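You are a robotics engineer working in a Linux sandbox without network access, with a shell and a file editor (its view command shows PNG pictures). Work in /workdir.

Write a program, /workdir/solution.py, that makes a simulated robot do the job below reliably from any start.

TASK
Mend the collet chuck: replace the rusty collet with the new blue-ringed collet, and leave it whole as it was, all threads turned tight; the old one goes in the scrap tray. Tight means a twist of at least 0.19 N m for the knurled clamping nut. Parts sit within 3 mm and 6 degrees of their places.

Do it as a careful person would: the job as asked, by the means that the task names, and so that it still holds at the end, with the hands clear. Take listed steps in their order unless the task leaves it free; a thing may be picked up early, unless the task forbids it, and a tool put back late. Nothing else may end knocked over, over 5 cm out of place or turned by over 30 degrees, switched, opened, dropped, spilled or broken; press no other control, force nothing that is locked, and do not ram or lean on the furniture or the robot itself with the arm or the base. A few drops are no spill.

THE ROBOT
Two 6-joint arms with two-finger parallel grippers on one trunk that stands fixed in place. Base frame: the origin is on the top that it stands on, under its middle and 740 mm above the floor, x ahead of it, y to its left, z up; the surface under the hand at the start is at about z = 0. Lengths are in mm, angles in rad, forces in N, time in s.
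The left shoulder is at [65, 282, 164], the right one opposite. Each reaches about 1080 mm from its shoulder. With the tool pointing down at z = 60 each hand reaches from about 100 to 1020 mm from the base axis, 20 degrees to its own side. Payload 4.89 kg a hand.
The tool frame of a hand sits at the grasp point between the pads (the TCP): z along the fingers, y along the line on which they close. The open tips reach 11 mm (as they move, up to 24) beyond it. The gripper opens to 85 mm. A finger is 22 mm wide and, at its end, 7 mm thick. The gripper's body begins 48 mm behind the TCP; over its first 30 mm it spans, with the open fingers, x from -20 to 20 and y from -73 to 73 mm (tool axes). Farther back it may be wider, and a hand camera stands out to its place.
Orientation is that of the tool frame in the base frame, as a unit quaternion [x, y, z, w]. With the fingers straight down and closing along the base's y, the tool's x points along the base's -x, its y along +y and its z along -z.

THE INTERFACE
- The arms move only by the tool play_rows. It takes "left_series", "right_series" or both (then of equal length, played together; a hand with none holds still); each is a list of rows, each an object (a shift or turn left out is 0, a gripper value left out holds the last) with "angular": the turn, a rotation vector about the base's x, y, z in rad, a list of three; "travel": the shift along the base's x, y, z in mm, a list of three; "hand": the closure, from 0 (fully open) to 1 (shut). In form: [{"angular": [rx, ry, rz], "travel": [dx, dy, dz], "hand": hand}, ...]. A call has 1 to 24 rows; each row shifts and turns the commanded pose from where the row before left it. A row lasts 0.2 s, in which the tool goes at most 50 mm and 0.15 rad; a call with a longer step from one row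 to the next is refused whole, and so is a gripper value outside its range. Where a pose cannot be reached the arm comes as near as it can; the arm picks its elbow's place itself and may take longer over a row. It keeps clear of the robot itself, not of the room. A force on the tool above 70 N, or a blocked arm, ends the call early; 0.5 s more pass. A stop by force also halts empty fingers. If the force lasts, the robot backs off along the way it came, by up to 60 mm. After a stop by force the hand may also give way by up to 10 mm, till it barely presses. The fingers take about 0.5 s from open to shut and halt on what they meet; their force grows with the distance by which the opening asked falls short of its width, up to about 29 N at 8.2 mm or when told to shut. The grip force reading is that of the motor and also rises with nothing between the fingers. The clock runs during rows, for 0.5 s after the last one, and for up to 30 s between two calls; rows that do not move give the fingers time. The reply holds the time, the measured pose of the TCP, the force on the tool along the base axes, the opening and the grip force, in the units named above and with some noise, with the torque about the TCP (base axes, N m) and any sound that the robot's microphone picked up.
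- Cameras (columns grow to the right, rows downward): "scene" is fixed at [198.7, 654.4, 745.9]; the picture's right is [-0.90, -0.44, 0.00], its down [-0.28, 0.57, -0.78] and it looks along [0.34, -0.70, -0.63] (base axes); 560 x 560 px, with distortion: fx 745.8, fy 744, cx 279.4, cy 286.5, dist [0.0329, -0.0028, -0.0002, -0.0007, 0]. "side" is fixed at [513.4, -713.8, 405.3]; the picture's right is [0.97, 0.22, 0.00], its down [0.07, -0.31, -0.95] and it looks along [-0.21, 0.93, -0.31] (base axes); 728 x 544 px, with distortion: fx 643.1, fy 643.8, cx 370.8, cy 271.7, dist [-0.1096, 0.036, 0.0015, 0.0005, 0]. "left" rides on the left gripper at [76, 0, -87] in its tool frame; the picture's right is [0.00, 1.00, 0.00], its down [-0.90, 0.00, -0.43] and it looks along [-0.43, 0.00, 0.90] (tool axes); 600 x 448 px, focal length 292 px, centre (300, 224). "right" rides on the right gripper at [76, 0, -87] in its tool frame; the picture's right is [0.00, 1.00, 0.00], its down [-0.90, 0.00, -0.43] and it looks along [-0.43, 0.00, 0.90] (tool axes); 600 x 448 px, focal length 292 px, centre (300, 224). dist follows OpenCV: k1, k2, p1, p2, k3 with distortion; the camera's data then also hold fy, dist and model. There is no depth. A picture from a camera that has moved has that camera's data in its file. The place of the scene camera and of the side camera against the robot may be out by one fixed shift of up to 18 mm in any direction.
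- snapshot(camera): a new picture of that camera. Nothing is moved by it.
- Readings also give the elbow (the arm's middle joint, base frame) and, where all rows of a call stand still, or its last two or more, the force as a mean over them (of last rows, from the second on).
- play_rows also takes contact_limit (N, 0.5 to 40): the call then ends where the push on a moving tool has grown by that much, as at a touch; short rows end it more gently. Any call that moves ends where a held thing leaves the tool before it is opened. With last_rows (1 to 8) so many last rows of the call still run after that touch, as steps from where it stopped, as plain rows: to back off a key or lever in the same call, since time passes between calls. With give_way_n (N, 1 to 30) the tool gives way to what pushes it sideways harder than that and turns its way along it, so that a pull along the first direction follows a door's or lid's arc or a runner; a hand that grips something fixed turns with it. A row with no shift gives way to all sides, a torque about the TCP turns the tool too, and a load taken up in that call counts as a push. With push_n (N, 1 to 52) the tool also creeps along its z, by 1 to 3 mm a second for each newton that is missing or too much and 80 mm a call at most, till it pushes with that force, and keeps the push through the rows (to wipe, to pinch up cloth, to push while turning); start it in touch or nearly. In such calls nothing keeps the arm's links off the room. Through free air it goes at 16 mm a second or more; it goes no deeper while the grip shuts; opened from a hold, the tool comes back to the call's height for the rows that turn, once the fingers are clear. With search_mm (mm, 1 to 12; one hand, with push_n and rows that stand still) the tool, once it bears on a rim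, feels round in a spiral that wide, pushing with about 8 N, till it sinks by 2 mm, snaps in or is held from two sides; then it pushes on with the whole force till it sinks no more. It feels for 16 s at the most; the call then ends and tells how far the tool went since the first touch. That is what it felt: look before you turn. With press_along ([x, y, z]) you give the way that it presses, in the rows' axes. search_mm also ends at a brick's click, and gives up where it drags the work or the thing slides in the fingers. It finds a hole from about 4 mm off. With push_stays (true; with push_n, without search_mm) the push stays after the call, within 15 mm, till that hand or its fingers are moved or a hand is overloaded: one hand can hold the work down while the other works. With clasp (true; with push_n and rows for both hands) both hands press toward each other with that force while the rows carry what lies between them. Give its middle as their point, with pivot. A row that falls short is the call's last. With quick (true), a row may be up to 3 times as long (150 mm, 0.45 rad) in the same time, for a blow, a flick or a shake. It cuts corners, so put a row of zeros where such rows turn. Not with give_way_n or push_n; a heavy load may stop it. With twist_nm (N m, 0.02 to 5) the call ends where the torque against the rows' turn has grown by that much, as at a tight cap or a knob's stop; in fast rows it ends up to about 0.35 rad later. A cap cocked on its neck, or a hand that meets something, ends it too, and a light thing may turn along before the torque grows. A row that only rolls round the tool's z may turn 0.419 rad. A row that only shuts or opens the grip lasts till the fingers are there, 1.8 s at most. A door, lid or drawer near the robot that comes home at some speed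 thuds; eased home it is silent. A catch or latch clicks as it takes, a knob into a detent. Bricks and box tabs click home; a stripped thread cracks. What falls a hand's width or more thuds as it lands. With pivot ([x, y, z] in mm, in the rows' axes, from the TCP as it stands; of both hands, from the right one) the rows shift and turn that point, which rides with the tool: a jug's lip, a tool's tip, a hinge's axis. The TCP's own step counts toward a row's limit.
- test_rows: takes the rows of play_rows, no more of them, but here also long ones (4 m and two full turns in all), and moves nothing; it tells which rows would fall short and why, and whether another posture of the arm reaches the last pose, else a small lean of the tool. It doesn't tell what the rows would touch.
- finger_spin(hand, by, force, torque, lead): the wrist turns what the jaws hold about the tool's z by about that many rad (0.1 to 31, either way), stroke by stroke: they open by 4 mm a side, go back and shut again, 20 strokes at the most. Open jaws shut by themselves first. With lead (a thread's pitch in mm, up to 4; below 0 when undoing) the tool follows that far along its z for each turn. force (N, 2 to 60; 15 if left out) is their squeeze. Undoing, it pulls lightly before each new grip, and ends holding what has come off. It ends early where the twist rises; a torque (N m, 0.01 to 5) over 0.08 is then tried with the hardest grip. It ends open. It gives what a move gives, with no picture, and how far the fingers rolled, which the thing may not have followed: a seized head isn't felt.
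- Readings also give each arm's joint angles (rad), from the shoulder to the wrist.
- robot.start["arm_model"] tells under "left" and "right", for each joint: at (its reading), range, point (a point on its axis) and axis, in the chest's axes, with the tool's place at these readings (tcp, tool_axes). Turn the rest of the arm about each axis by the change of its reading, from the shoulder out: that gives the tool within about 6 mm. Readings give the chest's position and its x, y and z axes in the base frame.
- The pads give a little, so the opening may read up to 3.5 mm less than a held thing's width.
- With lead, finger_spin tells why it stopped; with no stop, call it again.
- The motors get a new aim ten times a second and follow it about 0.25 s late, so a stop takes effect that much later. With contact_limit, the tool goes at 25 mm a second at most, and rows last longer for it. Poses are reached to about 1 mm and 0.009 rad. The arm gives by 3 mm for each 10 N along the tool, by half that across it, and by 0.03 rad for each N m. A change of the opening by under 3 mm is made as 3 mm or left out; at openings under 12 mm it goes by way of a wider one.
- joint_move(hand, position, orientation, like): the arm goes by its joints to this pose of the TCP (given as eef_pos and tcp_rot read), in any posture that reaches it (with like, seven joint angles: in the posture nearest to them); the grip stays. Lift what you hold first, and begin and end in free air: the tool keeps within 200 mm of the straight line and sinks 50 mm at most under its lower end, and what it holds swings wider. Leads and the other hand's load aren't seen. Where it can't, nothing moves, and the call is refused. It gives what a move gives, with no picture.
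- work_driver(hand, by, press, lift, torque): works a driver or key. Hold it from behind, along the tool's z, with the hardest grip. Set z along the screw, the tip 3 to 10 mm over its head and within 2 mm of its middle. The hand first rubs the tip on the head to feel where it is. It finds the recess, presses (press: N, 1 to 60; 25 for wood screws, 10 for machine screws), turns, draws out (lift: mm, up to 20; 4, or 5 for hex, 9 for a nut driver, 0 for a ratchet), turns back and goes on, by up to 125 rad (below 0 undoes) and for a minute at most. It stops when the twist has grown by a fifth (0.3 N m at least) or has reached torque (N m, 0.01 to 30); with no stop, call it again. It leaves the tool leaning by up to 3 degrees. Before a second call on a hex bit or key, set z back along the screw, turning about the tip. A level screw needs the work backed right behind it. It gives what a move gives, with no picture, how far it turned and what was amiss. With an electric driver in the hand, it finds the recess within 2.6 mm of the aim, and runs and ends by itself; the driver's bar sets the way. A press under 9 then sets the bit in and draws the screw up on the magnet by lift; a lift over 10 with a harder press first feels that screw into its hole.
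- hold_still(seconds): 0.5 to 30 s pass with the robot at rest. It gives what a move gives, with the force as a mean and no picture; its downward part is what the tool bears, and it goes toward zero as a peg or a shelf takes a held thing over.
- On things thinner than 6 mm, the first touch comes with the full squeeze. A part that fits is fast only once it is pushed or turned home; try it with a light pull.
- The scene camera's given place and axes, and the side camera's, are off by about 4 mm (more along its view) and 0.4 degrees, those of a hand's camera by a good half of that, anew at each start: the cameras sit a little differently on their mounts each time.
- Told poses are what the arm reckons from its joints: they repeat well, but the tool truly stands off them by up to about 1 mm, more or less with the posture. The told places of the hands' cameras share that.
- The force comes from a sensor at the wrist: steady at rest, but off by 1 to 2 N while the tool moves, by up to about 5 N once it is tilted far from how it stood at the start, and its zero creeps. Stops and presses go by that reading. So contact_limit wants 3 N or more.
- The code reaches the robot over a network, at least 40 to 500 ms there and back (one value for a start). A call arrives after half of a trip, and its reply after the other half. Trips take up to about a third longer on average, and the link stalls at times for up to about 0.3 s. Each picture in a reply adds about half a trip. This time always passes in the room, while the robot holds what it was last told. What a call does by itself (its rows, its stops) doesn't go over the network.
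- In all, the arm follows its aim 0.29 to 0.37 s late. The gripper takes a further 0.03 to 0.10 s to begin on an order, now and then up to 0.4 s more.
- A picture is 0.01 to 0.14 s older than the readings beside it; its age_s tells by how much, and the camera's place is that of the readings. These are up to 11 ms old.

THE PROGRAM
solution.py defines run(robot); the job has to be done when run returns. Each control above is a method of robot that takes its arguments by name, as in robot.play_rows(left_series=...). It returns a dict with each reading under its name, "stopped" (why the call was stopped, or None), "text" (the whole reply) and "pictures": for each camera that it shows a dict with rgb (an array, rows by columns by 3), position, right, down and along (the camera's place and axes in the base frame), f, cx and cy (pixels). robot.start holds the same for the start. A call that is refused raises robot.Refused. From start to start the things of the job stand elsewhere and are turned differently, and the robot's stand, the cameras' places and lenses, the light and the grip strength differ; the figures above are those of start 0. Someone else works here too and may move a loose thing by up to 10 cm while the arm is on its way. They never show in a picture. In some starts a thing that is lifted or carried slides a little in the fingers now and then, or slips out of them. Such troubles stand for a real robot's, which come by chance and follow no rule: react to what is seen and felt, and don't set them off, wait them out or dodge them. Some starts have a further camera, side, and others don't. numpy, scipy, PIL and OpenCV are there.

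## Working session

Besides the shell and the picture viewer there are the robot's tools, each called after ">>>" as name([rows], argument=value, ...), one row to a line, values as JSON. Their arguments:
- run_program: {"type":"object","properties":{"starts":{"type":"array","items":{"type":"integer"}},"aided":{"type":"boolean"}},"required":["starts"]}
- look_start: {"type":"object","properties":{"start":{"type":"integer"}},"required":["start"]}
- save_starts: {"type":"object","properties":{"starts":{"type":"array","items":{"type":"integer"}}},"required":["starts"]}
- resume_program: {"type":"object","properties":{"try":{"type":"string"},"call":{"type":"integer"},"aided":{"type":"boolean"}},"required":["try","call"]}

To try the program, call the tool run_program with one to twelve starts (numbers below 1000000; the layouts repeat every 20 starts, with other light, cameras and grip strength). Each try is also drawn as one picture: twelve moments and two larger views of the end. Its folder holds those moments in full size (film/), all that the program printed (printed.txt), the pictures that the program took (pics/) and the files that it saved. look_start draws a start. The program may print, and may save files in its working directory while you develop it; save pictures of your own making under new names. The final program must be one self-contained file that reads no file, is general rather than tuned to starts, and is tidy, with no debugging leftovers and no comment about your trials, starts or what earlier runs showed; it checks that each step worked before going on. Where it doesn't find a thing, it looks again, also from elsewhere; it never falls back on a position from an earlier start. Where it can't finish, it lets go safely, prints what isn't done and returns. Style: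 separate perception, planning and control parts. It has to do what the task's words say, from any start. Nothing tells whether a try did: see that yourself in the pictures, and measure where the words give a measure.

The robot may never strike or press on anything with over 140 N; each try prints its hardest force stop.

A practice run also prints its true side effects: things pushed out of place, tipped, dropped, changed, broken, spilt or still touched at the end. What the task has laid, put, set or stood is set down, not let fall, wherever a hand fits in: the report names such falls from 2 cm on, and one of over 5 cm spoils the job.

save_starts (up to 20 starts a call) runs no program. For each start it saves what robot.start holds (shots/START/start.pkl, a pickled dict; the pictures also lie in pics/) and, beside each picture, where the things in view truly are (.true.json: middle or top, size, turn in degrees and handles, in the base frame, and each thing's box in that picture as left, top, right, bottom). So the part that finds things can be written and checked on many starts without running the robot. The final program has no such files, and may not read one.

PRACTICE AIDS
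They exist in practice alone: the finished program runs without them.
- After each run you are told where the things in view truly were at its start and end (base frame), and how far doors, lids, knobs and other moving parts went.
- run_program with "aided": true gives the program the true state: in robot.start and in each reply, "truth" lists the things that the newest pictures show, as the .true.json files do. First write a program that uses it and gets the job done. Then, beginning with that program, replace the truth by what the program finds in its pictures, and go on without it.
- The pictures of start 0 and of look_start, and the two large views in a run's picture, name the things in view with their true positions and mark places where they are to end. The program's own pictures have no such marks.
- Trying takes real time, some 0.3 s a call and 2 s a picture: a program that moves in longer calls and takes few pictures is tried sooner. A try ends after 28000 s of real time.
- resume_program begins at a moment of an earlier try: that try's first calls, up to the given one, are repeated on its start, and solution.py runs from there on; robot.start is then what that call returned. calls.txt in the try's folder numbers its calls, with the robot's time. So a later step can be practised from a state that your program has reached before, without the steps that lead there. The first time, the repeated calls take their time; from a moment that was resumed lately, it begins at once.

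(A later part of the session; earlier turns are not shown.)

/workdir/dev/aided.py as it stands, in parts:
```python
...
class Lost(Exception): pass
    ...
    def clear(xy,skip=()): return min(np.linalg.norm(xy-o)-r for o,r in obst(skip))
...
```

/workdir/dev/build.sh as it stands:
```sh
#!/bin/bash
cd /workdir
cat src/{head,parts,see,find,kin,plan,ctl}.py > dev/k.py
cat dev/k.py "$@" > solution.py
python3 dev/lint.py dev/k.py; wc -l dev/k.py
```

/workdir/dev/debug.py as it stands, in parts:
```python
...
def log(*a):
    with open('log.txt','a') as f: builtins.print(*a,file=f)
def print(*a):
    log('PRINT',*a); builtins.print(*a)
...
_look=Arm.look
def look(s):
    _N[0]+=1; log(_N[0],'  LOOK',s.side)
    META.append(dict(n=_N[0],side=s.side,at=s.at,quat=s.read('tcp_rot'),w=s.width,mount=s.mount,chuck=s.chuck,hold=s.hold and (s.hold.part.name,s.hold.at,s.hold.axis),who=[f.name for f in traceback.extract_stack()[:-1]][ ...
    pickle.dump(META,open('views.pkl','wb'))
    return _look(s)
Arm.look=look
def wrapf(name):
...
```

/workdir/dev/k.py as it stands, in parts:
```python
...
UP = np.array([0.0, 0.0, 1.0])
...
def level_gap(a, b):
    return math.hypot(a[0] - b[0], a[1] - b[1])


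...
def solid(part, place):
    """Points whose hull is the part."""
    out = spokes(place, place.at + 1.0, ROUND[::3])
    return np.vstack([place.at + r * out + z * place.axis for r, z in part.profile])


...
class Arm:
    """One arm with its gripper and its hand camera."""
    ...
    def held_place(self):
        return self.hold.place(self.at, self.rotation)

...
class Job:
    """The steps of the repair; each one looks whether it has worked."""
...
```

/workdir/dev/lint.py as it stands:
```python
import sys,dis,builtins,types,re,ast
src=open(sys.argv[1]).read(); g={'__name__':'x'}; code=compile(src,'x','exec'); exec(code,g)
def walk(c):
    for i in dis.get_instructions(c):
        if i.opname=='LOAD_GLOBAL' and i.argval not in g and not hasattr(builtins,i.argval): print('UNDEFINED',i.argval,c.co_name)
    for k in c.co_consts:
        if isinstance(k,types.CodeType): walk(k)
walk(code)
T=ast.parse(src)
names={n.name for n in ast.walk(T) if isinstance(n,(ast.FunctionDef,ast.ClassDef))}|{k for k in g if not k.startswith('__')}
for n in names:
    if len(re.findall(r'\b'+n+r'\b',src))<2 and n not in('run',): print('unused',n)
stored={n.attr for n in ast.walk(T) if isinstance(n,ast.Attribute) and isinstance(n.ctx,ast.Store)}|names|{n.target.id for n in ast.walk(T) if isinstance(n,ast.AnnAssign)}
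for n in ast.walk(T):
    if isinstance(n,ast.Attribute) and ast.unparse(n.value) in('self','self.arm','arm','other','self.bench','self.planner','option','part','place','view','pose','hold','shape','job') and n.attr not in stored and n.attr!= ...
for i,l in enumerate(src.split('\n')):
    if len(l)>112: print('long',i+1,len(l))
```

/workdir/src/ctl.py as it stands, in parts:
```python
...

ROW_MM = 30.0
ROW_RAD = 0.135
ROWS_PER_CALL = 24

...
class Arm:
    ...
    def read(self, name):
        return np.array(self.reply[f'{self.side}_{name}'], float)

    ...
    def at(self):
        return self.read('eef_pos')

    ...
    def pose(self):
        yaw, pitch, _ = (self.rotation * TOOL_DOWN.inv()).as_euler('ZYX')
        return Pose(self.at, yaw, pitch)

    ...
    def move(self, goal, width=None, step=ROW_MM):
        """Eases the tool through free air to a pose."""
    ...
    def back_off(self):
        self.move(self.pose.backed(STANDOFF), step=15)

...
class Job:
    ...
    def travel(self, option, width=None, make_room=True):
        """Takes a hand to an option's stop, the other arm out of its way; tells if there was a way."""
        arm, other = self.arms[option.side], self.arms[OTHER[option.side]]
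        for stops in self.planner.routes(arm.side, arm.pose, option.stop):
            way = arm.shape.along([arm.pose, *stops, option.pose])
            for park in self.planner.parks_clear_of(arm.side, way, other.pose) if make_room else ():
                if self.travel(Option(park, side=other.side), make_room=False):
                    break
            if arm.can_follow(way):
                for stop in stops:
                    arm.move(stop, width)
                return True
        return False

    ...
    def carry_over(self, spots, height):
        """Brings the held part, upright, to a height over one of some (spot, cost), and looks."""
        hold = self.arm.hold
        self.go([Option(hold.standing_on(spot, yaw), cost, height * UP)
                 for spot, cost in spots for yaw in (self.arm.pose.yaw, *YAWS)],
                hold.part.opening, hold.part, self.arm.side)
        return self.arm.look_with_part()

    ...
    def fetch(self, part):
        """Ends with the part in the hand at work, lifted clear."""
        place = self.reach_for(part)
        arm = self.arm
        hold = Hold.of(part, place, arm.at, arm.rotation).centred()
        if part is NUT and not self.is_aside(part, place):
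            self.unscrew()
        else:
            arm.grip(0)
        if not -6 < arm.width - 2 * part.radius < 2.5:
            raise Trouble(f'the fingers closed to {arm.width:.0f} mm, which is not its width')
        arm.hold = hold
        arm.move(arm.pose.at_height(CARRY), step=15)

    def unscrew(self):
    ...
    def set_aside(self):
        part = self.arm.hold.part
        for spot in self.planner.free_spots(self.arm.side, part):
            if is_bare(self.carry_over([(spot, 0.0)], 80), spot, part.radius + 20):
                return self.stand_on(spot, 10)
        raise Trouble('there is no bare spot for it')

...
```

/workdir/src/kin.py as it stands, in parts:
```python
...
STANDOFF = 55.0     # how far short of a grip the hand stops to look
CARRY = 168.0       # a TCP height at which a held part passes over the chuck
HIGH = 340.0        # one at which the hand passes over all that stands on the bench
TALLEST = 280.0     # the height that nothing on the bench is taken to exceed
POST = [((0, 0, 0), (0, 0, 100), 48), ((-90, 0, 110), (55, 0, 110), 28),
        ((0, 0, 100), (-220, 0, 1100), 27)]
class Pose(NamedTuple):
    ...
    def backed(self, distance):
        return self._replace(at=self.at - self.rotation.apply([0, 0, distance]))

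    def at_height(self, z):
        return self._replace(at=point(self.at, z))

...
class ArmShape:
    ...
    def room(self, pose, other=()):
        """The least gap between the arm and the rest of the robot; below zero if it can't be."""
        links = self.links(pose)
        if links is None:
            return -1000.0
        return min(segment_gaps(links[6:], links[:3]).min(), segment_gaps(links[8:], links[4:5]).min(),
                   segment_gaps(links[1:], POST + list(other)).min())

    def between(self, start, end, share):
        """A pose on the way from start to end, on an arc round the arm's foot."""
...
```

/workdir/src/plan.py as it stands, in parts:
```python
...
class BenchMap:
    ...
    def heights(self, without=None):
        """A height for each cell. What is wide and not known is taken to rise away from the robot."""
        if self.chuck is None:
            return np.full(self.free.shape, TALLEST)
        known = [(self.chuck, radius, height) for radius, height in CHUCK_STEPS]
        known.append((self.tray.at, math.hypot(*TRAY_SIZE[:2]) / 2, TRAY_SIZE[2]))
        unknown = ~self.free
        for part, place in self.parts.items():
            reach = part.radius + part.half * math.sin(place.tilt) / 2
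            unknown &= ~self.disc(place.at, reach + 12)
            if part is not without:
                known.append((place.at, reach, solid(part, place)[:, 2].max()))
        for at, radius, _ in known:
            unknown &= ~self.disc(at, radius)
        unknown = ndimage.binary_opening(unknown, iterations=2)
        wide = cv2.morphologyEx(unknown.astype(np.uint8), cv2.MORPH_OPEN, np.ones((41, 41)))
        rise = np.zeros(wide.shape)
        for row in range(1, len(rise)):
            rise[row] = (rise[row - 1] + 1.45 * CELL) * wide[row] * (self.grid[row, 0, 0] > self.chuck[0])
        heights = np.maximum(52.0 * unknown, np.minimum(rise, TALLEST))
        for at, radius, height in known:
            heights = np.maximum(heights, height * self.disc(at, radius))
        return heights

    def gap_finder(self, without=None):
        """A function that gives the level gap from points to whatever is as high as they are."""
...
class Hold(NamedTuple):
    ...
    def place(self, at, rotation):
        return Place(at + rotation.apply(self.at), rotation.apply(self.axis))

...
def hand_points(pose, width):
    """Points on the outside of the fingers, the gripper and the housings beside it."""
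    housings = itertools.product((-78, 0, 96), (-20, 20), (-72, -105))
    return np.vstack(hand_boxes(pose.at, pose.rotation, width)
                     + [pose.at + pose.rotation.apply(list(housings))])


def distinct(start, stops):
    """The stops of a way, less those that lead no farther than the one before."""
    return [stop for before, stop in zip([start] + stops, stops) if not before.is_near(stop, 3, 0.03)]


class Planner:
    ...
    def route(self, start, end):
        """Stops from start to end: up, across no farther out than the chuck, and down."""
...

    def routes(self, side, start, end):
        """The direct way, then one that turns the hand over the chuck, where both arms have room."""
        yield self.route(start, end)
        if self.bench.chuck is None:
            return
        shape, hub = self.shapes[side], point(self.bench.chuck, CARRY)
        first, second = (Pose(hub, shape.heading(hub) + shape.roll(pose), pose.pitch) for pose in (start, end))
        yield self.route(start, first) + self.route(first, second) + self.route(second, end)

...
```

```bash
cd /workdir; cp -r src dev/src_016; python3 - <<'E'
import re
def sub(f,a,b,n=1):
    s=open(f).read(); assert s.count(a)>=1,(f,a); open(f,'w').write(s.replace(a,b) if n==0 else s.replace(a,b,n))
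sub('src/kin.py',"""CARRY = 168.0       # a TCP height at which a held part passes over the chuck
HIGH = 340.0        # one at which the hand passes over all that stands on the bench
TALLEST = 280.0     # the height that nothing on the bench is taken to exceed
""","""OVER = 168.0        # a TCP height at which the hand passes well over the chuck
HIGH = 340.0        # one at which it passes over all that stands on the bench
SMALL = 52.0        # the height that small things on the bench are taken to have
TALLEST = 280.0     # the height that nothing on the bench is taken to exceed
HEADROOM = 11.0     # under a part that is carried
""")
for f in('src/plan.py','src/ctl.py'): sub(f,'CARRY','OVER',0)
sub('src/plan.py','52.0 * unknown','SMALL * unknown')
sub('src/plan.py','''    def routes(self, side, start, end):
        """The direct way, then one that turns the hand over the chuck, where both arms have room."""
        yield self.route(start, end)
''','''    def low_route(self, side, start, end, hold):
        """Stops that take a part no higher than need be, so that it can't fall far; or None."""
        gap = self.bench.gap_finder(hold.part)
        way = [self.shapes[side].between(start, end, share).at_height(0) for share in np.linspace(0, 1, 30)]
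        loads = [solid(hold.part, hold.place(pose.at, pose.rotation)) for pose in way]
        points = np.vstack(loads + [hand_points(pose, 2 * hold.part.radius) for pose in way])
        for z in np.arange(SMALL - points[:, 2].min(), OVER, 2):
            if gap(points + z * UP).min() > 12:
                ends = [pose.at_height(max(z + HEADROOM, pose.at[2])) for pose in (start, end)]
                return distinct(start, ends + [end])
        return None

    def routes(self, side, start, end, hold):
        """The direct ways, then one that turns the hand over the chuck, where both arms have room."""
        low = self.low_route(side, start, end, hold) if hold else None
        if low is not None:
            yield low
        yield self.route(start, end)
''')
sub('src/ctl.py','self.planner.routes(arm.side, arm.pose, option.stop)','self.planner.routes(arm.side, arm.pose, option.stop, arm.hold)')
sub('src/ctl.py','''                    arm.move(stop, width)
''','''                    arm.move(stop, width, GENTLE_MM if arm.hold else ROW_MM)
''')
sub('src/ctl.py','ROW_MM = 30.0\n','ROW_MM = 30.0\nGENTLE_MM = 18.0\n')
sub('src/ctl.py','self.pose.backed(STANDOFF), step=15','self.pose.backed(STANDOFF), step=GENTLE_MM')
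sub('src/ctl.py','''        arm.hold = hold
        arm.move(arm.pose.at_height(OVER), step=15)
''','''        arm.hold = hold
''')
sub('src/ctl.py','Ends with the part in the hand at work, lifted clear.','Ends with the part loose in the hand at work.')
sub('src/ctl.py','self.carry_over([(spot, 0.0)], 80)','self.carry_over([(spot, 0.0)], SMALL + HEADROOM)')
E
cat dev/common.py; cat dev/m.py; cat runs/016_start16/calls.txt | sed -n 170,180p | cut -c1-150; ls runs/010*/pics 2>/dev/null | head -8
```

```text
import json,pickle,glob,numpy as np
def load(s):
    d=pickle.load(open(f'/workdir/shots/{s}/start.pkl','rb'))
    T={}
    for f in sorted(glob.glob(f'/workdir/shots/{s}/pics/*.true.json')):
        cam=f.split('_')[-1].split('.')[0]
        for t in json.load(open(f))['things']:
            if 'centre' in t:
                T.setdefault(t['name'],dict(t,cams=[]))
                if 'box' in t: T[t['name']]['cams'].append(cam)
    return d,T
import cv2
def proj(p,X):
    R=np.array([p['right'],p['down'],p['along']]); Xc=(np.atleast_2d(X)-p['position'])@R.T
    K=np.array([[p['f'],0,p['cx']],[0,p.get('fy',p['f']),p['cy']],[0,0,1]])
    uv=cv2.projectPoints(Xc.astype(float),np.zeros(3),np.zeros(3),K,np.array(p.get('dist',np.zeros(5)),float))[0][:,0]
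    uv[(Xc[:,2]<10)|(np.hypot(Xc[:,0],Xc[:,1])>1.3*Xc[:,2])]=-99
    return uv
import os
def loadpic(f):
    p=json.load(open(f[:-4]+'.json')); p={k:(np.array(v) if isinstance(v,list) else v) for k,v in p.items()}
    p['rgb']=cv2.imread(f)[:,:,::-1].copy(); return p
def dataset(pat='runs/0*'):
    out=[]
    for f in sorted(glob.glob('/workdir/'+pat+'/meta.pkl')):
        d=os.path.dirname(f); M=pickle.load(open(f,'rb'))
        P=[x for x in sorted(glob.glob(d+'/pics/*.png')) if not os.path.basename(x).startswith('000')]
        assert len(P)==len(M),(d,len(P),len(M))
        for m,x in zip(M,P): out.append(dict(m,file=x,run=os.path.basename(d)))
    return out
def mkview(m,mount=np.zeros(6)):
    import k
    return k.View(loadpic(m['file']),mount,k.hand_boxes(m['at'],k.Rotation.from_quat(m['quat']),m['w']))
def draw(v,items,crop=None,sc=3):
    import k
    im=cv2.resize(v.rgb[:,:,::-1],None,fx=sc,fy=sc,interpolation=cv2.INTER_CUBIC)
    for part,pl in items:
        for u in v.project(k.outline(part,pl,v.eye)[0]): cv2.circle(im,tuple(np.round((u+.5)*sc-.5).astype(int).tolist()),1,(255,0,255),-1)
    if crop:
        c=np.round(v.project(items[0][1].at)*sc).astype(int); im=cv2.copyMakeBorder(im,crop,crop,crop,crop,0)[max(0,c[1]):,max(0,c[0]):][:2*crop,:2*crop]
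        im=cv2.copyMakeBorder(im,0,2*crop-im.shape[0],0,2*crop-im.shape[1],0)
    return im

def views(run):
    d='/workdir/runs/'+run; M=pickle.load(open(d+'/views.pkl','rb'))
    P=[x for x in sorted(glob.glob(d+'/pics/*.png')) if not os.path.basename(x).startswith('000')]
    assert len(P)==len(M),(d,len(P),len(M))
    return {m['n']:dict(m,file=x,run=run) for m,x in zip(M,P)}
def vw(m,mount=None): return mkview(m,m['mount'] if mount is None else mount)
#!/usr/bin/env python3
# usage: m.py out cols scale files...
import sys,cv2,numpy as np,os
out,cols,sc=sys.argv[1],int(sys.argv[2]),float(sys.argv[3])
ims=[]
W,H=int(600*sc),int(448*sc)
for f in sys.argv[4:]:
    crop=None
    if '@' in f: f,crop=f.split('@'); crop=list(map(int,crop.split(',')))
    im=cv2.imread(f)
    if crop: im=im[crop[1]:crop[3],crop[0]:crop[2]]
    k=min(W/im.shape[1],H/im.shape[0])
    im=cv2.resize(im,(min(W,int(im.shape[1]*k)),min(H,int(im.shape[0]*k))),interpolation=cv2.INTER_AREA if k<1 else cv2.INTER_CUBIC)
    c=np.zeros((H,W,3),np.uint8); c[:im.shape[0],:im.shape[1]]=im
    p=f.split('/'); lab=(p[1].split('_')[-1][5:]+':' if p[0]=='runs' else '')+os.path.basename(f)[:-4]
    cv2.putText(c,lab,(3,14),0,0.45,(0,255,255),1)
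    ims.append(c)
while len(ims)%cols: ims.append(np.zeros_like(ims[0]))
cv2.imwrite(out,np.vstack([np.hstack(ims[i:i+cols]) for i in range(0,len(ims),cols)]))
170 450.2 s snapshot
171 452.2 s play_rows
172 454.9 s play_rows
173 455.2 s snapshot
174 457.6 s play_rows
175 461.8 s play_rows
176 462.3 s test_rows
177 464.8 s play_rows
178 466.4 s play_rows
179 466.7 s snapshot
180 468.2 s test_rows
019_left.json
019_left.png
022_left.json
022_left.png
024_left.json
024_left.png
026_left.json
026_left.png
```

View /workdir/runs/016_start16/film.png

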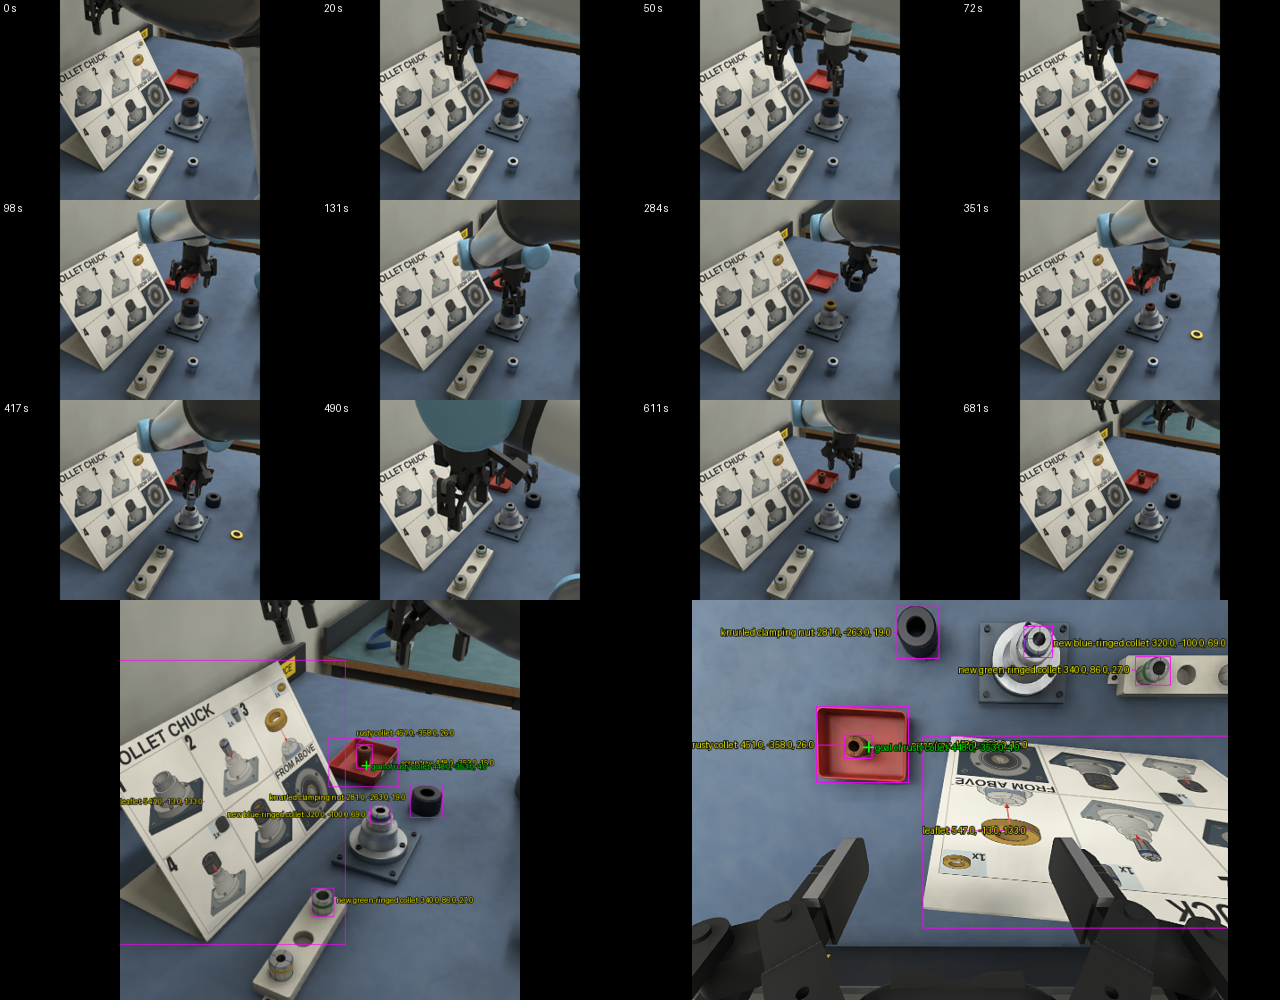

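```bash
cd /workdir; python3 - <<'E'
s=open('dev/debug.py').read()
s=s.replace("""    pickle.dump(META,open('views.pkl','wb'))
    return _look(s)
""","""    real=s.robot
    class P:
        def snapshot(_,**k):
            r=real.snapshot(**k); T=[t for t in r.get('truth',[]) if 'centre' in t]; META[-1]['truth']=T
            for t in T:
                key=(np.round(np.array(t['centre'])/3).tolist(),round(t.get('tilt',0)/3))
                if LAST.get(t['name'],key)!=key and not s.hold: log('      TRUE',t['name'],t['centre'],'yaw',t.get('yaw'),'tilt',t.get('tilt'))
                LAST[t['name']]=key
            return r
    s.robot=P()
    try: return _look(s)
    finally:
        s.robot=real; pickle.dump(META,open('views.pkl','wb'))
LAST={}
""")
open('dev/debug.py','w').write(s)
E
cat > dev/drops.py <<'E'

# ---- dev only: lets parts go on purpose, to test the recovery
import random
DROPS={'thrust ring':4}
RHO=(4,115)
_R=[None]; _AIM=[None]
_play=Arm.play
def play(s,rows,**limits):
    if _R[0] is None: _R[0]=random.Random(str(s.robot.start['left_eef_pos'])+str(DROPS))
    if s.hold and not limits and DROPS.get(s.hold.part.name,0)>0 and len(rows)>3 and s.held_place.tilt<0.2:
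        if _AIM[0] is None: _AIM[0]=_R[0].uniform(*RHO)
        at=s.at.copy()
        for i,r in enumerate(rows[:-1]):
            a=level_gap(at,s.chuck); at+=r.get('travel',0); b=level_gap(at,s.chuck)
            if (a-_AIM[0])*(b-_AIM[0])<0:
                log('DROP',s.hold.part.name,'rho',round(_AIM[0]),'out' if b>a else 'in'); builtins.print('(test drop)')
                DROPS[s.hold.part.name]-=1; _AIM[0]=None
                rows=[dict(x) for x in (rows+[{},{}])[:i+2]]+[{},{'hand':1},{},{}]
                rows[i]['hand']=1-(s.width+8)/85
                break
    return _play(s,rows,**limits)
Arm.play=play
_steps=Job.steps
Job.steps=lambda s:_steps(s)[:-1]
E
dev/build.sh dev/debug.py dev/drops.py
```

```text
ATTR? sum 432
1421 dev/k.py
```

>>> run_program(starts=[0,1,3,5,6,7,8,11,12,14,17,19], aided=true)

```text
start 0: the program ran to its end; ended at 1973 s after 927 calls; force stops 0; side effects: none; picture: runs/017_start0/film.png
truly, at the start (base frame, mm): new blue-ringed collet middle [432.0, 78.0, 22.0], turned -166.0 degrees; brass thrust ring middle [320.0, 50.0, 94.0], turned -90.0 degrees; knurled clamping nut middle [320.0, 50.0, 85.0], turned -90.0 degrees; rusty collet middle [320.0, 50.0, 69.0], turned -90.0 degrees; scrap tray top [397.0, -104.0, 4.0], turned -79.0 degrees; leaflet middle [655.0, 150.0, 133.0], turned -99.0 degrees; new yellow-ringed collet middle [340.0, 364.0, 27.0], turned -90.0 degrees; new green-ringed collet middle [340.0, 236.0, 27.0], turned -90.0 degrees; scrap tray middle [397.0, -104.0, 15.0], turned -79.0 degrees; masking tape middle [660.0, 570.0, 13.0], turned -72.0 degrees
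truly, at the end (base frame, mm): new blue-ringed collet middle [320.0, 50.0, 69.0], turned 172.0 degrees; brass thrust ring middle [351.0, 161.0, 5.0], turned 12.0 degrees; knurled clamping nut middle [155.0, 81.0, 19.0], turned -43.0 degrees; rusty collet middle [397.0, -99.0, 26.0], turned -114.0 degrees; scrap tray top [397.0, -104.0, 4.0], turned -79.0 degrees; new green-ringed collet middle [340.0, 236.0, 27.0], turned -90.0 degrees; new yellow-ringed collet middle [340.0, 364.0, 27.0], turned -90.0 degrees; scrap tray middle [397.0, -104.0, 15.0], turned -79.0 degrees; leaflet middle [655.0, 150.0, 133.0], turned -99.0 degrees
Done: find the chuck, the scrap tray and the new collet.
Done: take off the nut.
(test drop)
The thrust ring: it slipped out of the fingers.
Done: take off the thrust ring.
Done: put the rusty collet in the tray.
Done: put in the new collet.
(test drop)
The thrust ring: it slipped out of the fingers.
The thrust ring: it does not stay in its place.
The thrust ring: it does not stay in its place.
The thrust ring: it does not stay in its place.
The thrust ring: it does not stay in its place.
The thrust ring: it does not stay in its place.
The thrust ring: it does not stay in its place.
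Stopped: the thrust ring is not in its place after 7 tries. Not done: put on the thrust ring.

start 1: the program ran to its end; ended at 353 s after 98 calls; force stops 0; side effects: none; picture: runs/017_start1/film.png
truly, at the start (base frame, mm): new blue-ringed collet middle [136.0, 147.0, 22.0], turned -158.0 degrees; brass thrust ring middle [320.0, 50.0, 94.0], turned -90.0 degrees; knurled clamping nut middle [320.0, 50.0, 85.0], turned -90.0 degrees; rusty collet middle [320.0, 50.0, 69.0], turned -90.0 degrees; scrap tray top [291.0, -218.0, 4.0], turned -118.0 degrees; leaflet middle [642.0, 39.0, 133.0], turned -86.0 degrees; scrap tray middle [291.0, -218.0, 15.0], turned -118.0 degrees; new yellow-ringed collet middle [340.0, 364.0, 27.0], turned -90.0 degrees; new green-ringed collet middle [340.0, 236.0, 27.0], turned -90.0 degrees; masking tape middle [660.0, 570.0, 13.0], turned -72.0 degrees
truly, at the end (base frame, mm): new blue-ringed collet middle [136.0, 147.0, 22.0], turned -158.0 degrees; brass thrust ring middle [320.0, 51.0, 94.0], turned -90.0 degrees; knurled clamping nut middle [190.0, -65.0, 19.0], turned 49.0 degrees; rusty collet middle [320.0, 51.0, 69.0], turned -90.0 degrees; scrap tray top [291.0, -218.0, 4.0], turned -118.0 degrees; scrap tray middle [291.0, -218.0, 15.0], turned -118.0 degrees; new green-ringed collet middle [340.0, 236.0, 27.0], turned -90.0 degrees; leaflet middle [642.0, 39.0, 133.0], turned -86.0 degrees; new yellow-ringed collet middle [340.0, 364.0, 27.0], turned -90.0 degrees
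Done: find the chuck, the scrap tray and the new collet.
Done: take off the nut.
The thrust ring: no hand can get there.
The thrust ring: no hand can get there.
The thrust ring: no hand can get there.
The thrust ring: no hand can get there.
The thrust ring: no hand can get there.
The thrust ring: no hand can get there.
The thrust ring: no hand can get there.
The thrust ring: no hand can get there.
The thrust ring: no hand can get there.
The thrust ring: no hand can get there.
The thrust ring: no hand can get there.
The thrust ring: no hand can get there.
The thrust ring: no hand can get there.
The thrust ring: no hand can get there.
Stopped: the thrust ring is not in its place after 7 tries. Not done: take off the thrust ring; put the rusty collet in the tray; put in the new collet; put on the thrust ring.

start 3: the program ran to its end; ended at 2874 s after 1247 calls; force stops 0; side effects: none; picture: runs/017_start3/film.png
truly, at the start (base frame, mm): new blue-ringed collet middle [264.0, 285.0, 22.0], turned 158.0 degrees; brass thrust ring middle [320.0, 50.0, 94.0], turned -90.0 degrees; knurled clamping nut middle [320.0, 50.0, 85.0], turned -90.0 degrees; scrap tray top [243.0, -128.0, 4.0], turned -103.0 degrees; leaflet middle [565.0, 144.0, 133.0], turned -108.0 degrees; new yellow-ringed collet middle [340.0, 364.0, 27.0], turned -90.0 degrees; new green-ringed collet middle [340.0, 236.0, 27.0], turned -90.0 degrees; scrap tray middle [243.0, -128.0, 15.0], turned -103.0 degrees; masking tape middle [660.0, 570.0, 13.0], turned -72.0 degrees
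truly, at the end (base frame, mm): new blue-ringed collet middle [320.0, 50.0, 69.0], turned 113.0 degrees; brass thrust ring middle [262.0, 250.0, 5.0], turned 106.0 degrees; knurled clamping nut middle [154.0, 80.0, 19.0], turned 2.0 degrees; rusty collet middle [241.0, -128.0, 26.0], turned -113.0 degrees; scrap tray top [243.0, -128.0, 4.0], turned -103.0 degrees; new green-ringed collet middle [340.0, 236.0, 27.0], turned -90.0 degrees; scrap tray middle [243.0, -128.0, 15.0], turned -103.0 degrees; new yellow-ringed collet middle [340.0, 364.0, 27.0], turned -90.0 degrees; leaflet middle [565.0, 144.0, 133.0], turned -108.0 degrees
Done: find the chuck, the scrap tray and the new collet.
Done: take off the nut.
(test drop)
The thrust ring: it slipped out of the fingers.
(test drop)
The thrust ring: it slipped out of the fingers.
Done: take off the thrust ring.
Done: put the rusty collet in the tray.
Done: put in the new collet.
The thrust ring: it does not stay in its place.
The thrust ring: it does not stay in its place.
The thrust ring: it does not stay in its place.
The thrust ring: it does not stay in its place.
The thrust ring: it does not stay in its place.
The thrust ring: it does not stay in its place.
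The thrust ring: it does not stay in its place.
Stopped: the thrust ring is not in its place after 7 tries. Not done: put on the thrust ring.

start 5: the program ran to its end; ended at 822 s after 4926 calls; force stops 0; side effects: none; picture: runs/017_start5/film.png
truly, at the start (base frame, mm): new blue-ringed collet middle [299.0, 114.0, 22.0], turned -141.0 degrees; brass thrust ring middle [170.0, 0.0, 94.0], turned -90.0 degrees; knurled clamping nut middle [170.0, 0.0, 85.0], turned -90.0 degrees; rusty collet middle [170.0, 0.0, 69.0], turned -90.0 degrees; scrap tray top [63.0, -184.0, 4.0], turned -117.0 degrees; leaflet middle [474.0, -11.0, 133.0], turned -79.0 degrees
truly, at the end (base frame, mm): new blue-ringed collet middle [170.0, 0.0, 69.0], turned -163.0 degrees; brass thrust ring middle [146.0, -230.0, 5.0], turned -101.0 degrees; knurled clamping nut middle [243.0, -155.0, 19.0], turned 22.0 degrees; rusty collet middle [70.0, -182.0, 26.0], turned -158.0 degrees; scrap tray top [63.0, -184.0, 4.0], turned -117.0 degrees; scrap tray middle [63.0, -184.0, 15.0], turned -117.0 degrees
Done: find the chuck, the scrap tray and the new collet.
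Done: take off the nut.
(test drop)
The thrust ring: it slipped out of the fingers.
Done: take off the thrust ring.
Done: put the rusty collet in the tray.
Done: put in the new collet.
The thrust ring: no hand can get there.
The thrust ring: no hand can get there.
The thrust ring: no hand can get there.
The thrust ring: no hand can get there.
The thrust ring: no hand can get there.
The thrust ring: no hand can get there.
The thrust ring: no hand can get there.
The thrust ring: no hand can get there.
The thrust ring: no hand can get there.
The thrust ring: no hand can get there.
The thrust ring: no hand can get there.
The thrust ring: no hand can get there.
The thrust ring: no hand can get there.
The thrust ring: no hand can get there.
Stopped: the thrust ring is not in its place after 7 tries. Not done: put on the thrust ring.

start 6: the program ran to its end; ended at 721 s after 397 calls; force stops 1, the hardest at 83 N; side effects: none; picture: runs/017_start6/film.png
truly, at the start (base frame, mm): new blue-ringed collet middle [344.0, -167.0, 22.0], turned 119.0 degrees; brass thrust ring middle [220.0, -100.0, 94.0], turned -90.0 degrees; knurled clamping nut middle [220.0, -100.0, 85.0], turned -90.0 degrees; rusty collet middle [220.0, -100.0, 69.0], turned -90.0 degrees; scrap tray top [249.0, -386.0, 4.0], turned -98.0 degrees; leaflet middle [535.0, -118.0, 133.0], turned -103.0 degrees; scrap tray middle [249.0, -386.0, 15.0], turned -98.0 degrees; new green-ringed collet middle [240.0, 86.0, 27.0], turned -90.0 degrees
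truly, at the end (base frame, mm): new blue-ringed collet middle [220.0, -100.0, 69.0], turned 119.0 degrees; brass thrust ring middle [208.0, 5.0, 5.0], turned 98.0 degrees; knurled clamping nut middle [334.0, 26.0, 19.0], turned 28.0 degrees; rusty collet middle [250.0, -385.0, 26.0], turned -89.0 degrees; scrap tray top [249.0, -386.0, 4.0], turned -98.0 degrees; new green-ringed collet middle [240.0, 86.0, 27.0], turned -90.0 degrees; new yellow-ringed collet middle [240.0, 214.0, 27.0], turned -90.0 degrees; leaflet middle [535.0, -118.0, 133.0], turned -103.0 degrees
Done: find the chuck, the scrap tray and the new collet.
Done: take off the nut.
(test drop)
The thrust ring: it slipped out of the fingers.
Done: take off the thrust ring.
Done: put the rusty collet in the tray.
Done: put in the new collet.
The thrust ring: it does not stay in its place.
The thrust ring: the left hand fell short of its pose.
The thrust ring: the fingers did not get round it.
The thrust ring: the fingers did not get round it.
The thrust ring: the fingers did not get round it.
The thrust ring: the right hand fell short of its pose.
The thrust ring: the right hand was stopped on its way.
The thrust ring: the right hand fell short of its pose.
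The thrust ring: the right hand fell short of its pose.
The thrust ring: the right hand fell short of its pose.
The thrust ring: the right hand fell short of its pose.
Stopped: the thrust ring is not in its place after 7 tries. Not done: put on the thrust ring.

start 7: the program ran to its end; ended at 630 s after 252 calls; force stops 0; side effects: none; picture: runs/017_start7/film.png
truly, at the start (base frame, mm): new blue-ringed collet middle [402.0, 97.0, 22.0], turned -132.0 degrees; brass thrust ring middle [270.0, -50.0, 94.0], turned -90.0 degrees; knurled clamping nut middle [270.0, -50.0, 85.0], turned -90.0 degrees; scrap tray top [342.0, -255.0, 4.0], turned -112.0 degrees; leaflet middle [593.0, -171.0, 133.0], turned -88.0 degrees; new green-ringed collet middle [290.0, 136.0, 27.0], turned -90.0 degrees; scrap tray middle [342.0, -255.0, 15.0], turned -112.0 degrees; new yellow-ringed collet middle [290.0, 264.0, 27.0], turned -90.0 degrees
truly, at the end (base frame, mm): new blue-ringed collet middle [270.0, -50.0, 69.0], turned -154.0 degrees; brass thrust ring middle [271.0, -51.0, 94.0], turned 6.0 degrees; knurled clamping nut middle [136.0, -154.0, 19.0], turned -18.0 degrees; rusty collet middle [341.0, -257.0, 26.0], turned -90.0 degrees; scrap tray top [342.0, -255.0, 4.0], turned -112.0 degrees; new green-ringed collet middle [290.0, 136.0, 27.0], turned -90.0 degrees; scrap tray middle [342.0, -255.0, 15.0], turned -112.0 degrees; leaflet middle [593.0, -171.0, 133.0], turned -88.0 degrees; new yellow-ringed collet middle [290.0, 264.0, 27.0], turned -90.0 degrees
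Done: find the chuck, the scrap tray and the new collet.
Done: take off the nut.
(test drop)
The thrust ring: it slipped out of the fingers.
Done: take off the thrust ring.
Done: put the rusty collet in the tray.
Done: put in the new collet.
(test drop)
The thrust ring: it slipped out of the fingers.
(test drop)
The thrust ring: it slipped out of the fingers.
(test drop)
The thrust ring: it slipped out of the fingers.
Done: put on the thrust ring.
The nut bore a twist of 0.00 N m.

start 8: the program ran to its end; ended at 1001 s after 497 calls; force stops 0; side effects: none; picture: runs/017_start8/film.png
truly, at the start (base frame, mm): new blue-ringed collet middle [209.0, 154.0, 22.0], turned -36.0 degrees; brass thrust ring middle [320.0, -100.0, 94.0], turned -90.0 degrees; knurled clamping nut middle [320.0, -100.0, 85.0], turned -90.0 degrees; rusty collet middle [320.0, -100.0, 69.0], turned -90.0 degrees; scrap tray top [307.0, -278.0, 4.0], turned -86.0 degrees; leaflet middle [585.0, -199.0, 133.0], turned -96.0 degrees; new green-ringed collet middle [340.0, 86.0, 27.0], turned -90.0 degrees; new yellow-ringed collet middle [340.0, 214.0, 27.0], turned -90.0 degrees
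truly, at the end (base frame, mm): new blue-ringed collet middle [320.0, -100.0, 69.0], turned -36.0 degrees; brass thrust ring middle [208.0, -65.0, 5.0], turned -167.0 degrees; knurled clamping nut middle [191.0, 7.0, 19.0], turned 1.0 degrees; rusty collet middle [304.0, -280.0, 26.0], turned -112.0 degrees; scrap tray top [307.0, -278.0, 4.0], turned -86.0 degrees; new yellow-ringed collet middle [340.0, 214.0, 27.0], turned -90.0 degrees; new green-ringed collet middle [340.0, 86.0, 27.0], turned -90.0 degrees
Done: find the chuck, the scrap tray and the new collet.
Done: take off the nut.
(test drop)
The thrust ring: it slipped out of the fingers.
Done: take off the thrust ring.
Done: put the rusty collet in the tray.
Done: put in the new collet.
The thrust ring: the fingers did not get round it.
The thrust ring: the fingers did not get round it.
(test drop)
The thrust ring: it slipped out of the fingers.
(test drop)
The thrust ring: it slipped out of the fingers.
The thrust ring: it does not stay in its place.
The thrust ring: it does not stay in its place.
The thrust ring: it does not stay in its place.
Stopped: the thrust ring is not in its place after 7 tries. Not done: put on the thrust ring.

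start 11: the program ran to its end; ended at 1727 s after 820 calls; force stops 0; side effects: none; picture: runs/017_start11/film.png
truly, at the start (base frame, mm): new blue-ringed collet middle [423.0, 299.0, 22.0], turned 60.0 degrees; brass thrust ring middle [320.0, 50.0, 94.0], turned -90.0 degrees; knurled clamping nut middle [320.0, 50.0, 85.0], turned -90.0 degrees; rusty collet middle [320.0, 50.0, 69.0], turned -90.0 degrees; scrap tray top [241.0, -149.0, 4.0], turned -59.0 degrees; leaflet middle [536.0, 4.0, 133.0], turned -91.0 degrees; masking tape middle [660.0, 570.0, 13.0], turned -72.0 degrees; new yellow-ringed collet middle [340.0, 364.0, 27.0], turned -90.0 degrees; new green-ringed collet middle [340.0, 236.0, 27.0], turned -90.0 degrees
truly, at the end (base frame, mm): new blue-ringed collet middle [320.0, 50.0, 69.0], turned 15.0 degrees; brass thrust ring middle [361.0, 151.0, 5.0], turned 107.0 degrees; knurled clamping nut middle [156.0, 80.0, 19.0], turned -43.0 degrees; rusty collet middle [240.0, -152.0, 26.0], turned -113.0 degrees; scrap tray top [241.0, -149.0, 4.0], turned -59.0 degrees; new green-ringed collet middle [340.0, 236.0, 27.0], turned -90.0 degrees; new yellow-ringed collet middle [340.0, 364.0, 27.0], turned -90.0 degrees; scrap tray middle [241.0, -149.0, 15.0], turned -59.0 degrees; leaflet middle [536.0, 4.0, 133.0], turned -91.0 degrees
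Done: find the chuck, the scrap tray and the new collet.
Done: take off the nut.
(test drop)
The thrust ring: it slipped out of the fingers.
Done: take off the thrust ring.
Done: put the rusty collet in the tray.
Done: put in the new collet.
(test drop)
The thrust ring: it slipped out of the fingers.
The thrust ring: it does not stay in its place.
The thrust ring: it does not stay in its place.
The thrust ring: it does not stay in its place.
The thrust ring: it does not stay in its place.
The thrust ring: it does not stay in its place.
The thrust ring: it does not stay in its place.
Stopped: the thrust ring is not in its place after 7 tries. Not done: put on the thrust ring.

start 12: the program ran to its end; ended at 395 s after 167 calls; force stops 0; side effects: none; picture: runs/017_start12/film.png
truly, at the start (base frame, mm): new blue-ringed collet middle [433.0, -20.0, 22.0], turned -151.0 degrees; brass thrust ring middle [320.0, 0.0, 94.0], turned -90.0 degrees; knurled clamping nut middle [320.0, 0.0, 85.0], turned -90.0 degrees; rusty collet middle [320.0, 0.0, 69.0], turned -90.0 degrees; scrap tray top [242.0, -298.0, 4.0], turned -69.0 degrees; leaflet middle [640.0, 90.0, 133.0], turned -89.0 degrees; new green-ringed collet middle [340.0, 186.0, 27.0], turned -90.0 degrees; new yellow-ringed collet middle [340.0, 314.0, 27.0], turned -90.0 degrees
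truly, at the end (base frame, mm): new blue-ringed collet middle [320.0, 0.0, 69.0], turned -151.0 degrees; brass thrust ring middle [274.0, -36.0, 27.0], turned -88.0 degrees; knurled clamping nut middle [172.0, 80.0, 19.0], turned 3.0 degrees; rusty collet middle [240.0, -300.0, 26.0], turned -113.0 degrees; scrap tray top [242.0, -298.0, 4.0], turned -69.0 degrees; new yellow-ringed collet middle [340.0, 314.0, 27.0], turned -90.0 degrees; new green-ringed collet middle [340.0, 186.0, 27.0], turned -90.0 degrees; scrap tray middle [242.0, -298.0, 15.0], turned -69.0 degrees
Done: find the chuck, the scrap tray and the new collet.
Done: take off the nut.
(test drop)
The thrust ring: it slipped out of the fingers.
Done: take off the thrust ring.
Done: put the rusty collet in the tray.
Done: put in the new collet.
The thrust ring: no hand can get there.
The thrust ring: no hand can get there.
The thrust ring: no hand can get there.
The thrust ring: no hand can get there.
The thrust ring: no hand can get there.
The thrust ring: no hand can get there.
The thrust ring: no hand can get there.
Stopped: the thrust ring is not in its place after 7 tries. Not done: put on the thrust ring.

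start 14: the program ran to its end; ended at 1474 s after 845 calls; force stops 0; side effects: none; picture: runs/017_start14/film.png
truly, at the start (base frame, mm): new blue-ringed collet middle [297.0, 62.0, 22.0], turned -149.0 degrees; brass thrust ring middle [220.0, -50.0, 94.0], turned -90.0 degrees; knurled clamping nut middle [220.0, -50.0, 85.0], turned -90.0 degrees; scrap tray top [240.0, -298.0, 4.0], turned -129.0 degrees; leaflet middle [487.0, -117.0, 133.0], turned -79.0 degrees; new green-ringed collet middle [240.0, 136.0, 27.0], turned -90.0 degrees; new yellow-ringed collet middle [240.0, 264.0, 27.0], turned -90.0 degrees
truly, at the end (base frame, mm): new blue-ringed collet middle [220.0, -50.0, 69.0], turned -172.0 degrees; brass thrust ring middle [176.0, 127.0, 5.0], turned 42.0 degrees; knurled clamping nut middle [100.0, -171.0, 19.0], turned -21.0 degrees; rusty collet middle [240.0, -297.0, 26.0], turned -112.0 degrees; scrap tray top [240.0, -298.0, 4.0], turned -129.0 degrees; new green-ringed collet middle [240.0, 136.0, 27.0], turned -90.0 degrees; new yellow-ringed collet middle [240.0, 264.0, 27.0], turned -90.0 degrees
Done: find the chuck, the scrap tray and the new collet.
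Done: take off the nut.
(test drop)
The thrust ring: it slipped out of the fingers.
Done: take off the thrust ring.
Done: put the rusty collet in the tray.
Done: put in the new collet.
The thrust ring: it does not stay in its place.
The thrust ring: it does not stay in its place.
The thrust ring: it does not stay in its place.
The thrust ring: it does not stay in its place.
The thrust ring: it does not stay in its place.
The thrust ring: it does not stay in its place.
The thrust ring: it does not stay in its place.
Stopped: the thrust ring is not in its place after 7 tries. Not done: put on the thrust ring.

start 17: the program ran to its end; ended at 705 s after 337 calls; force stops 0; side effects: none; picture: runs/017_start17/film.png
truly, at the start (base frame, mm): new blue-ringed collet middle [232.0, -218.0, 22.0], turned -61.0 degrees; brass thrust ring middle [270.0, -100.0, 94.0], turned -90.0 degrees; knurled clamping nut middle [270.0, -100.0, 85.0], turned -90.0 degrees; rusty collet middle [270.0, -100.0, 69.0], turned -90.0 degrees; scrap tray top [293.0, -408.0, 4.0], turned -76.0 degrees; leaflet middle [502.0, -61.0, 133.0], turned -86.0 degrees; new green-ringed collet middle [290.0, 86.0, 27.0], turned -90.0 degrees; new yellow-ringed collet middle [290.0, 214.0, 27.0], turned -90.0 degrees
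truly, at the end (base frame, mm): new blue-ringed collet middle [270.0, -100.0, 69.0], turned -60.0 degrees; brass thrust ring middle [246.0, 8.0, 5.0], turned 59.0 degrees; knurled clamping nut middle [99.0, -117.0, 19.0], turned 23.0 degrees; rusty collet middle [292.0, -408.0, 26.0], turned -113.0 degrees; scrap tray top [293.0, -408.0, 4.0], turned -76.0 degrees; new green-ringed collet middle [290.0, 86.0, 27.0], turned -90.0 degrees; new yellow-ringed collet middle [290.0, 214.0, 27.0], turned -90.0 degrees; leaflet middle [502.0, -61.0, 133.0], turned -86.0 degrees; scrap tray middle [293.0, -408.0, 15.0], turned -76.0 degrees
Done: find the chuck, the scrap tray and the new collet.
Done: take off the nut.
(test drop)
The thrust ring: it slipped out of the fingers.
Done: take off the thrust ring.
Done: put the rusty collet in the tray.
Done: put in the new collet.
The thrust ring: it does not stay in its place.
The thrust ring: the left hand fell short of its pose.
The thrust ring: the fingers did not get round it.
The thrust ring: the fingers did not get round it.
The thrust ring: the left hand fell short of its pose.
The thrust ring: the left hand fell short of its pose.
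The thrust ring: the fingers did not get round it.
The thrust ring: the left hand fell short of its pose.
The thrust ring: the left hand fell short of its pose.
The thrust ring: the left hand fell short of its pose.
The thrust ring: the left hand fell short of its pose.
Stopped: the thrust ring is not in its place after 7 tries. Not done: put on the thrust ring.

start 19: the program ran to its end; ended at 590 s after 276 calls; force stops 0; side effects: none; picture: runs/017_start19/film.png
truly, at the start (base frame, mm): new blue-ringed collet middle [369.0, 230.0, 22.0], turned 138.0 degrees; brass thrust ring middle [270.0, 50.0, 94.0], turned -90.0 degrees; knurled clamping nut middle [270.0, 50.0, 85.0], turned -90.0 degrees; rusty collet middle [270.0, 50.0, 69.0], turned -90.0 degrees; scrap tray top [302.0, -173.0, 4.0], turned -125.0 degrees; leaflet middle [572.0, 118.0, 133.0], turned -81.0 degrees; scrap tray middle [302.0, -173.0, 15.0], turned -125.0 degrees; new green-ringed collet middle [290.0, 236.0, 27.0], turned -90.0 degrees; new yellow-ringed collet middle [290.0, 364.0, 27.0], turned -90.0 degrees
truly, at the end (base frame, mm): new blue-ringed collet middle [270.0, 50.0, 69.0], turned 139.0 degrees; brass thrust ring middle [270.0, 49.0, 96.0], turned -149.0 degrees; knurled clamping nut middle [136.0, 153.0, 19.0], turned 27.0 degrees; rusty collet middle [301.0, -175.0, 26.0], turned -136.0 degrees; scrap tray top [302.0, -173.0, 4.0], turned -125.0 degrees; new green-ringed collet middle [290.0, 236.0, 27.0], turned -90.0 degrees; new yellow-ringed collet middle [290.0, 364.0, 27.0], turned -90.0 degrees; leaflet middle [572.0, 118.0, 133.0], turned -81.0 degrees; scrap tray middle [302.0, -173.0, 15.0], turned -125.0 degrees
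Done: find the chuck, the scrap tray and the new collet.
Done: take off the nut.
(test drop)
The thrust ring: it slipped out of the fingers.
Done: take off the thrust ring.
Done: put the rusty collet in the tray.
Done: put in the new collet.
(test drop)
The thrust ring: it slipped out of the fingers.
(test drop)
The thrust ring: it slipped out of the fingers.
The thrust ring: the fingers did not get round it.
The thrust ring: the fingers did not get round it.
(test drop)
The thrust ring: it slipped out of the fingers.
Done: put on the thrust ring.
The nut bore a twist of 0.00 N m.
```

```bash
cd /workdir; for d in runs/017_*; do echo "== ${d#runs/}"; grep -h "DROP\|TRUE brass" $d/log.txt | sed 's/ *TRUE brass thrust ring/   /' | head -9; done; tail -40 runs/017_start1/log.txt | grep -v PRINT | cut -c1-150 | tail -8
```

```text
== 017_start0
DROP thrust ring rho 83 out
    [250.0, 178.0, 5.0] yaw -138.0 tilt 0
DROP thrust ring rho 58 in
    [351.0, 161.0, 5.0] yaw 12.0 tilt 180
== 017_start1
== 017_start11
DROP thrust ring rho 29 out
    [337.0, 417.0, 9.0] yaw -179.0 tilt 165
DROP thrust ring rho 99 in
    [361.0, 151.0, 5.0] yaw 107.0 tilt 180
== 017_start12
DROP thrust ring rho 26 out
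    [274.0, -36.0, 27.0] yaw -88.0 tilt 33
== 017_start14
DROP thrust ring rho 77 out
    [176.0, 127.0, 5.0] yaw 42.0 tilt 180
== 017_start17
DROP thrust ring rho 28 out
    [246.0, 8.0, 5.0] yaw 59.0 tilt 180
== 017_start19
DROP thrust ring rho 92 out
    [161.0, 22.0, 5.0] yaw 165.0 tilt 180
DROP thrust ring rho 32 in
    [67.0, -51.0, 5.0] yaw 9.0 tilt 0
    [155.0, -82.0, 5.0] yaw -56.0 tilt 0
DROP thrust ring rho 57 in
    [179.0, -2.0, 5.0] yaw -153.0 tilt 180
DROP thrust ring rho 99 in
    [182.0, 1.0, 5.0] yaw -150.0 tilt 180
== 017_start3
DROP thrust ring rho 6 out
    [319.0, 51.0, 94.0] yaw -89.0 tilt 0
DROP thrust ring rho 98 out
    [262.0, 250.0, 5.0] yaw 106.0 tilt 180
== 017_start5
DROP thrust ring rho 51 out
    [160.0, -232.0, 5.0] yaw -145.0 tilt 0
== 017_start6
DROP thrust ring rho 59 out
    [208.0, 5.0, 5.0] yaw 98.0 tilt 180
== 017_start7
DROP thrust ring rho 85 out
    [152.0, 17.0, 5.0] yaw -105.0 tilt 180
DROP thrust ring rho 58 in
    [131.0, -40.0, 5.0] yaw 92.0 tilt 0
DROP thrust ring rho 27 in
    [72.0, -26.0, 5.0] yaw 115.0 tilt 180
    [170.0, 94.0, 5.0] yaw 2.0 tilt 180
DROP thrust ring rho 37 in
    [148.0, 139.0, 5.0] yaw 29.0 tilt 0
== 017_start8
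DROP thrust ring rho 84 out
    [238.0, -118.0, 5.0] yaw -90.0 tilt 0
DROP thrust ring rho 45 in
    [127.0, -91.0, 5.0] yaw -10.0 tilt 0
DROP thrust ring rho 27 in
    [208.0, -65.0, 5.0] yaw -167.0 tilt 180
      find_on_chuck thrust ring [319.7, 50.5, 94.0] tilt 0.01 fit 0.72 d [0.0, -0.3, -0.3] col 1.00 (0.1s)
92 l run/fetch/grip 333.5 [319.6, 51.1, 113.4] -0.0 -0.01 F [-0.3, 0.8, 3.0] Tz 0.03 w 40.8  
93 l recover/back_off/move 336.0 [319.0, 51.4, 167.1] 0.0 -0.01 F [0.5, -0.2, -0.6] Tz -0.01 w 40.8  
94 l run/stand_clear/feel_to 344.3 [319.7, 50.7, 113.2] 0.0 -0.01 F [0.3, -0.3, 1.5] Tz 0.03 w 40.8  stopped in row 14 (left hand): the force on the t
95 l stand_clear/let_go/grip 345.7 [319.6, 50.8, 113.2] 0.0 -0.01 F [-0.3, -0.2, 0.7] Tz 0.03 w 68.0  
96 l let_go/back_off/move 347.9 [318.7, 51.1, 167.7] 0.0 -0.01 F [0.3, -0.4, 0.0] Tz 0.0 w 68.0  
97 l run/stand_clear/move 350.8 [318.4, 51.1, 340.0] 0.0 -0.01 F [0.6, -0.6, 0.1] Tz 0.0 w 84.8  
98 r run/stand_clear/move 352.4 [274.6, -273.1, 340.3] 0.06 0.0 F [-0.5, 0.4, 0.4] Tz 0.01 w 85.2  
```

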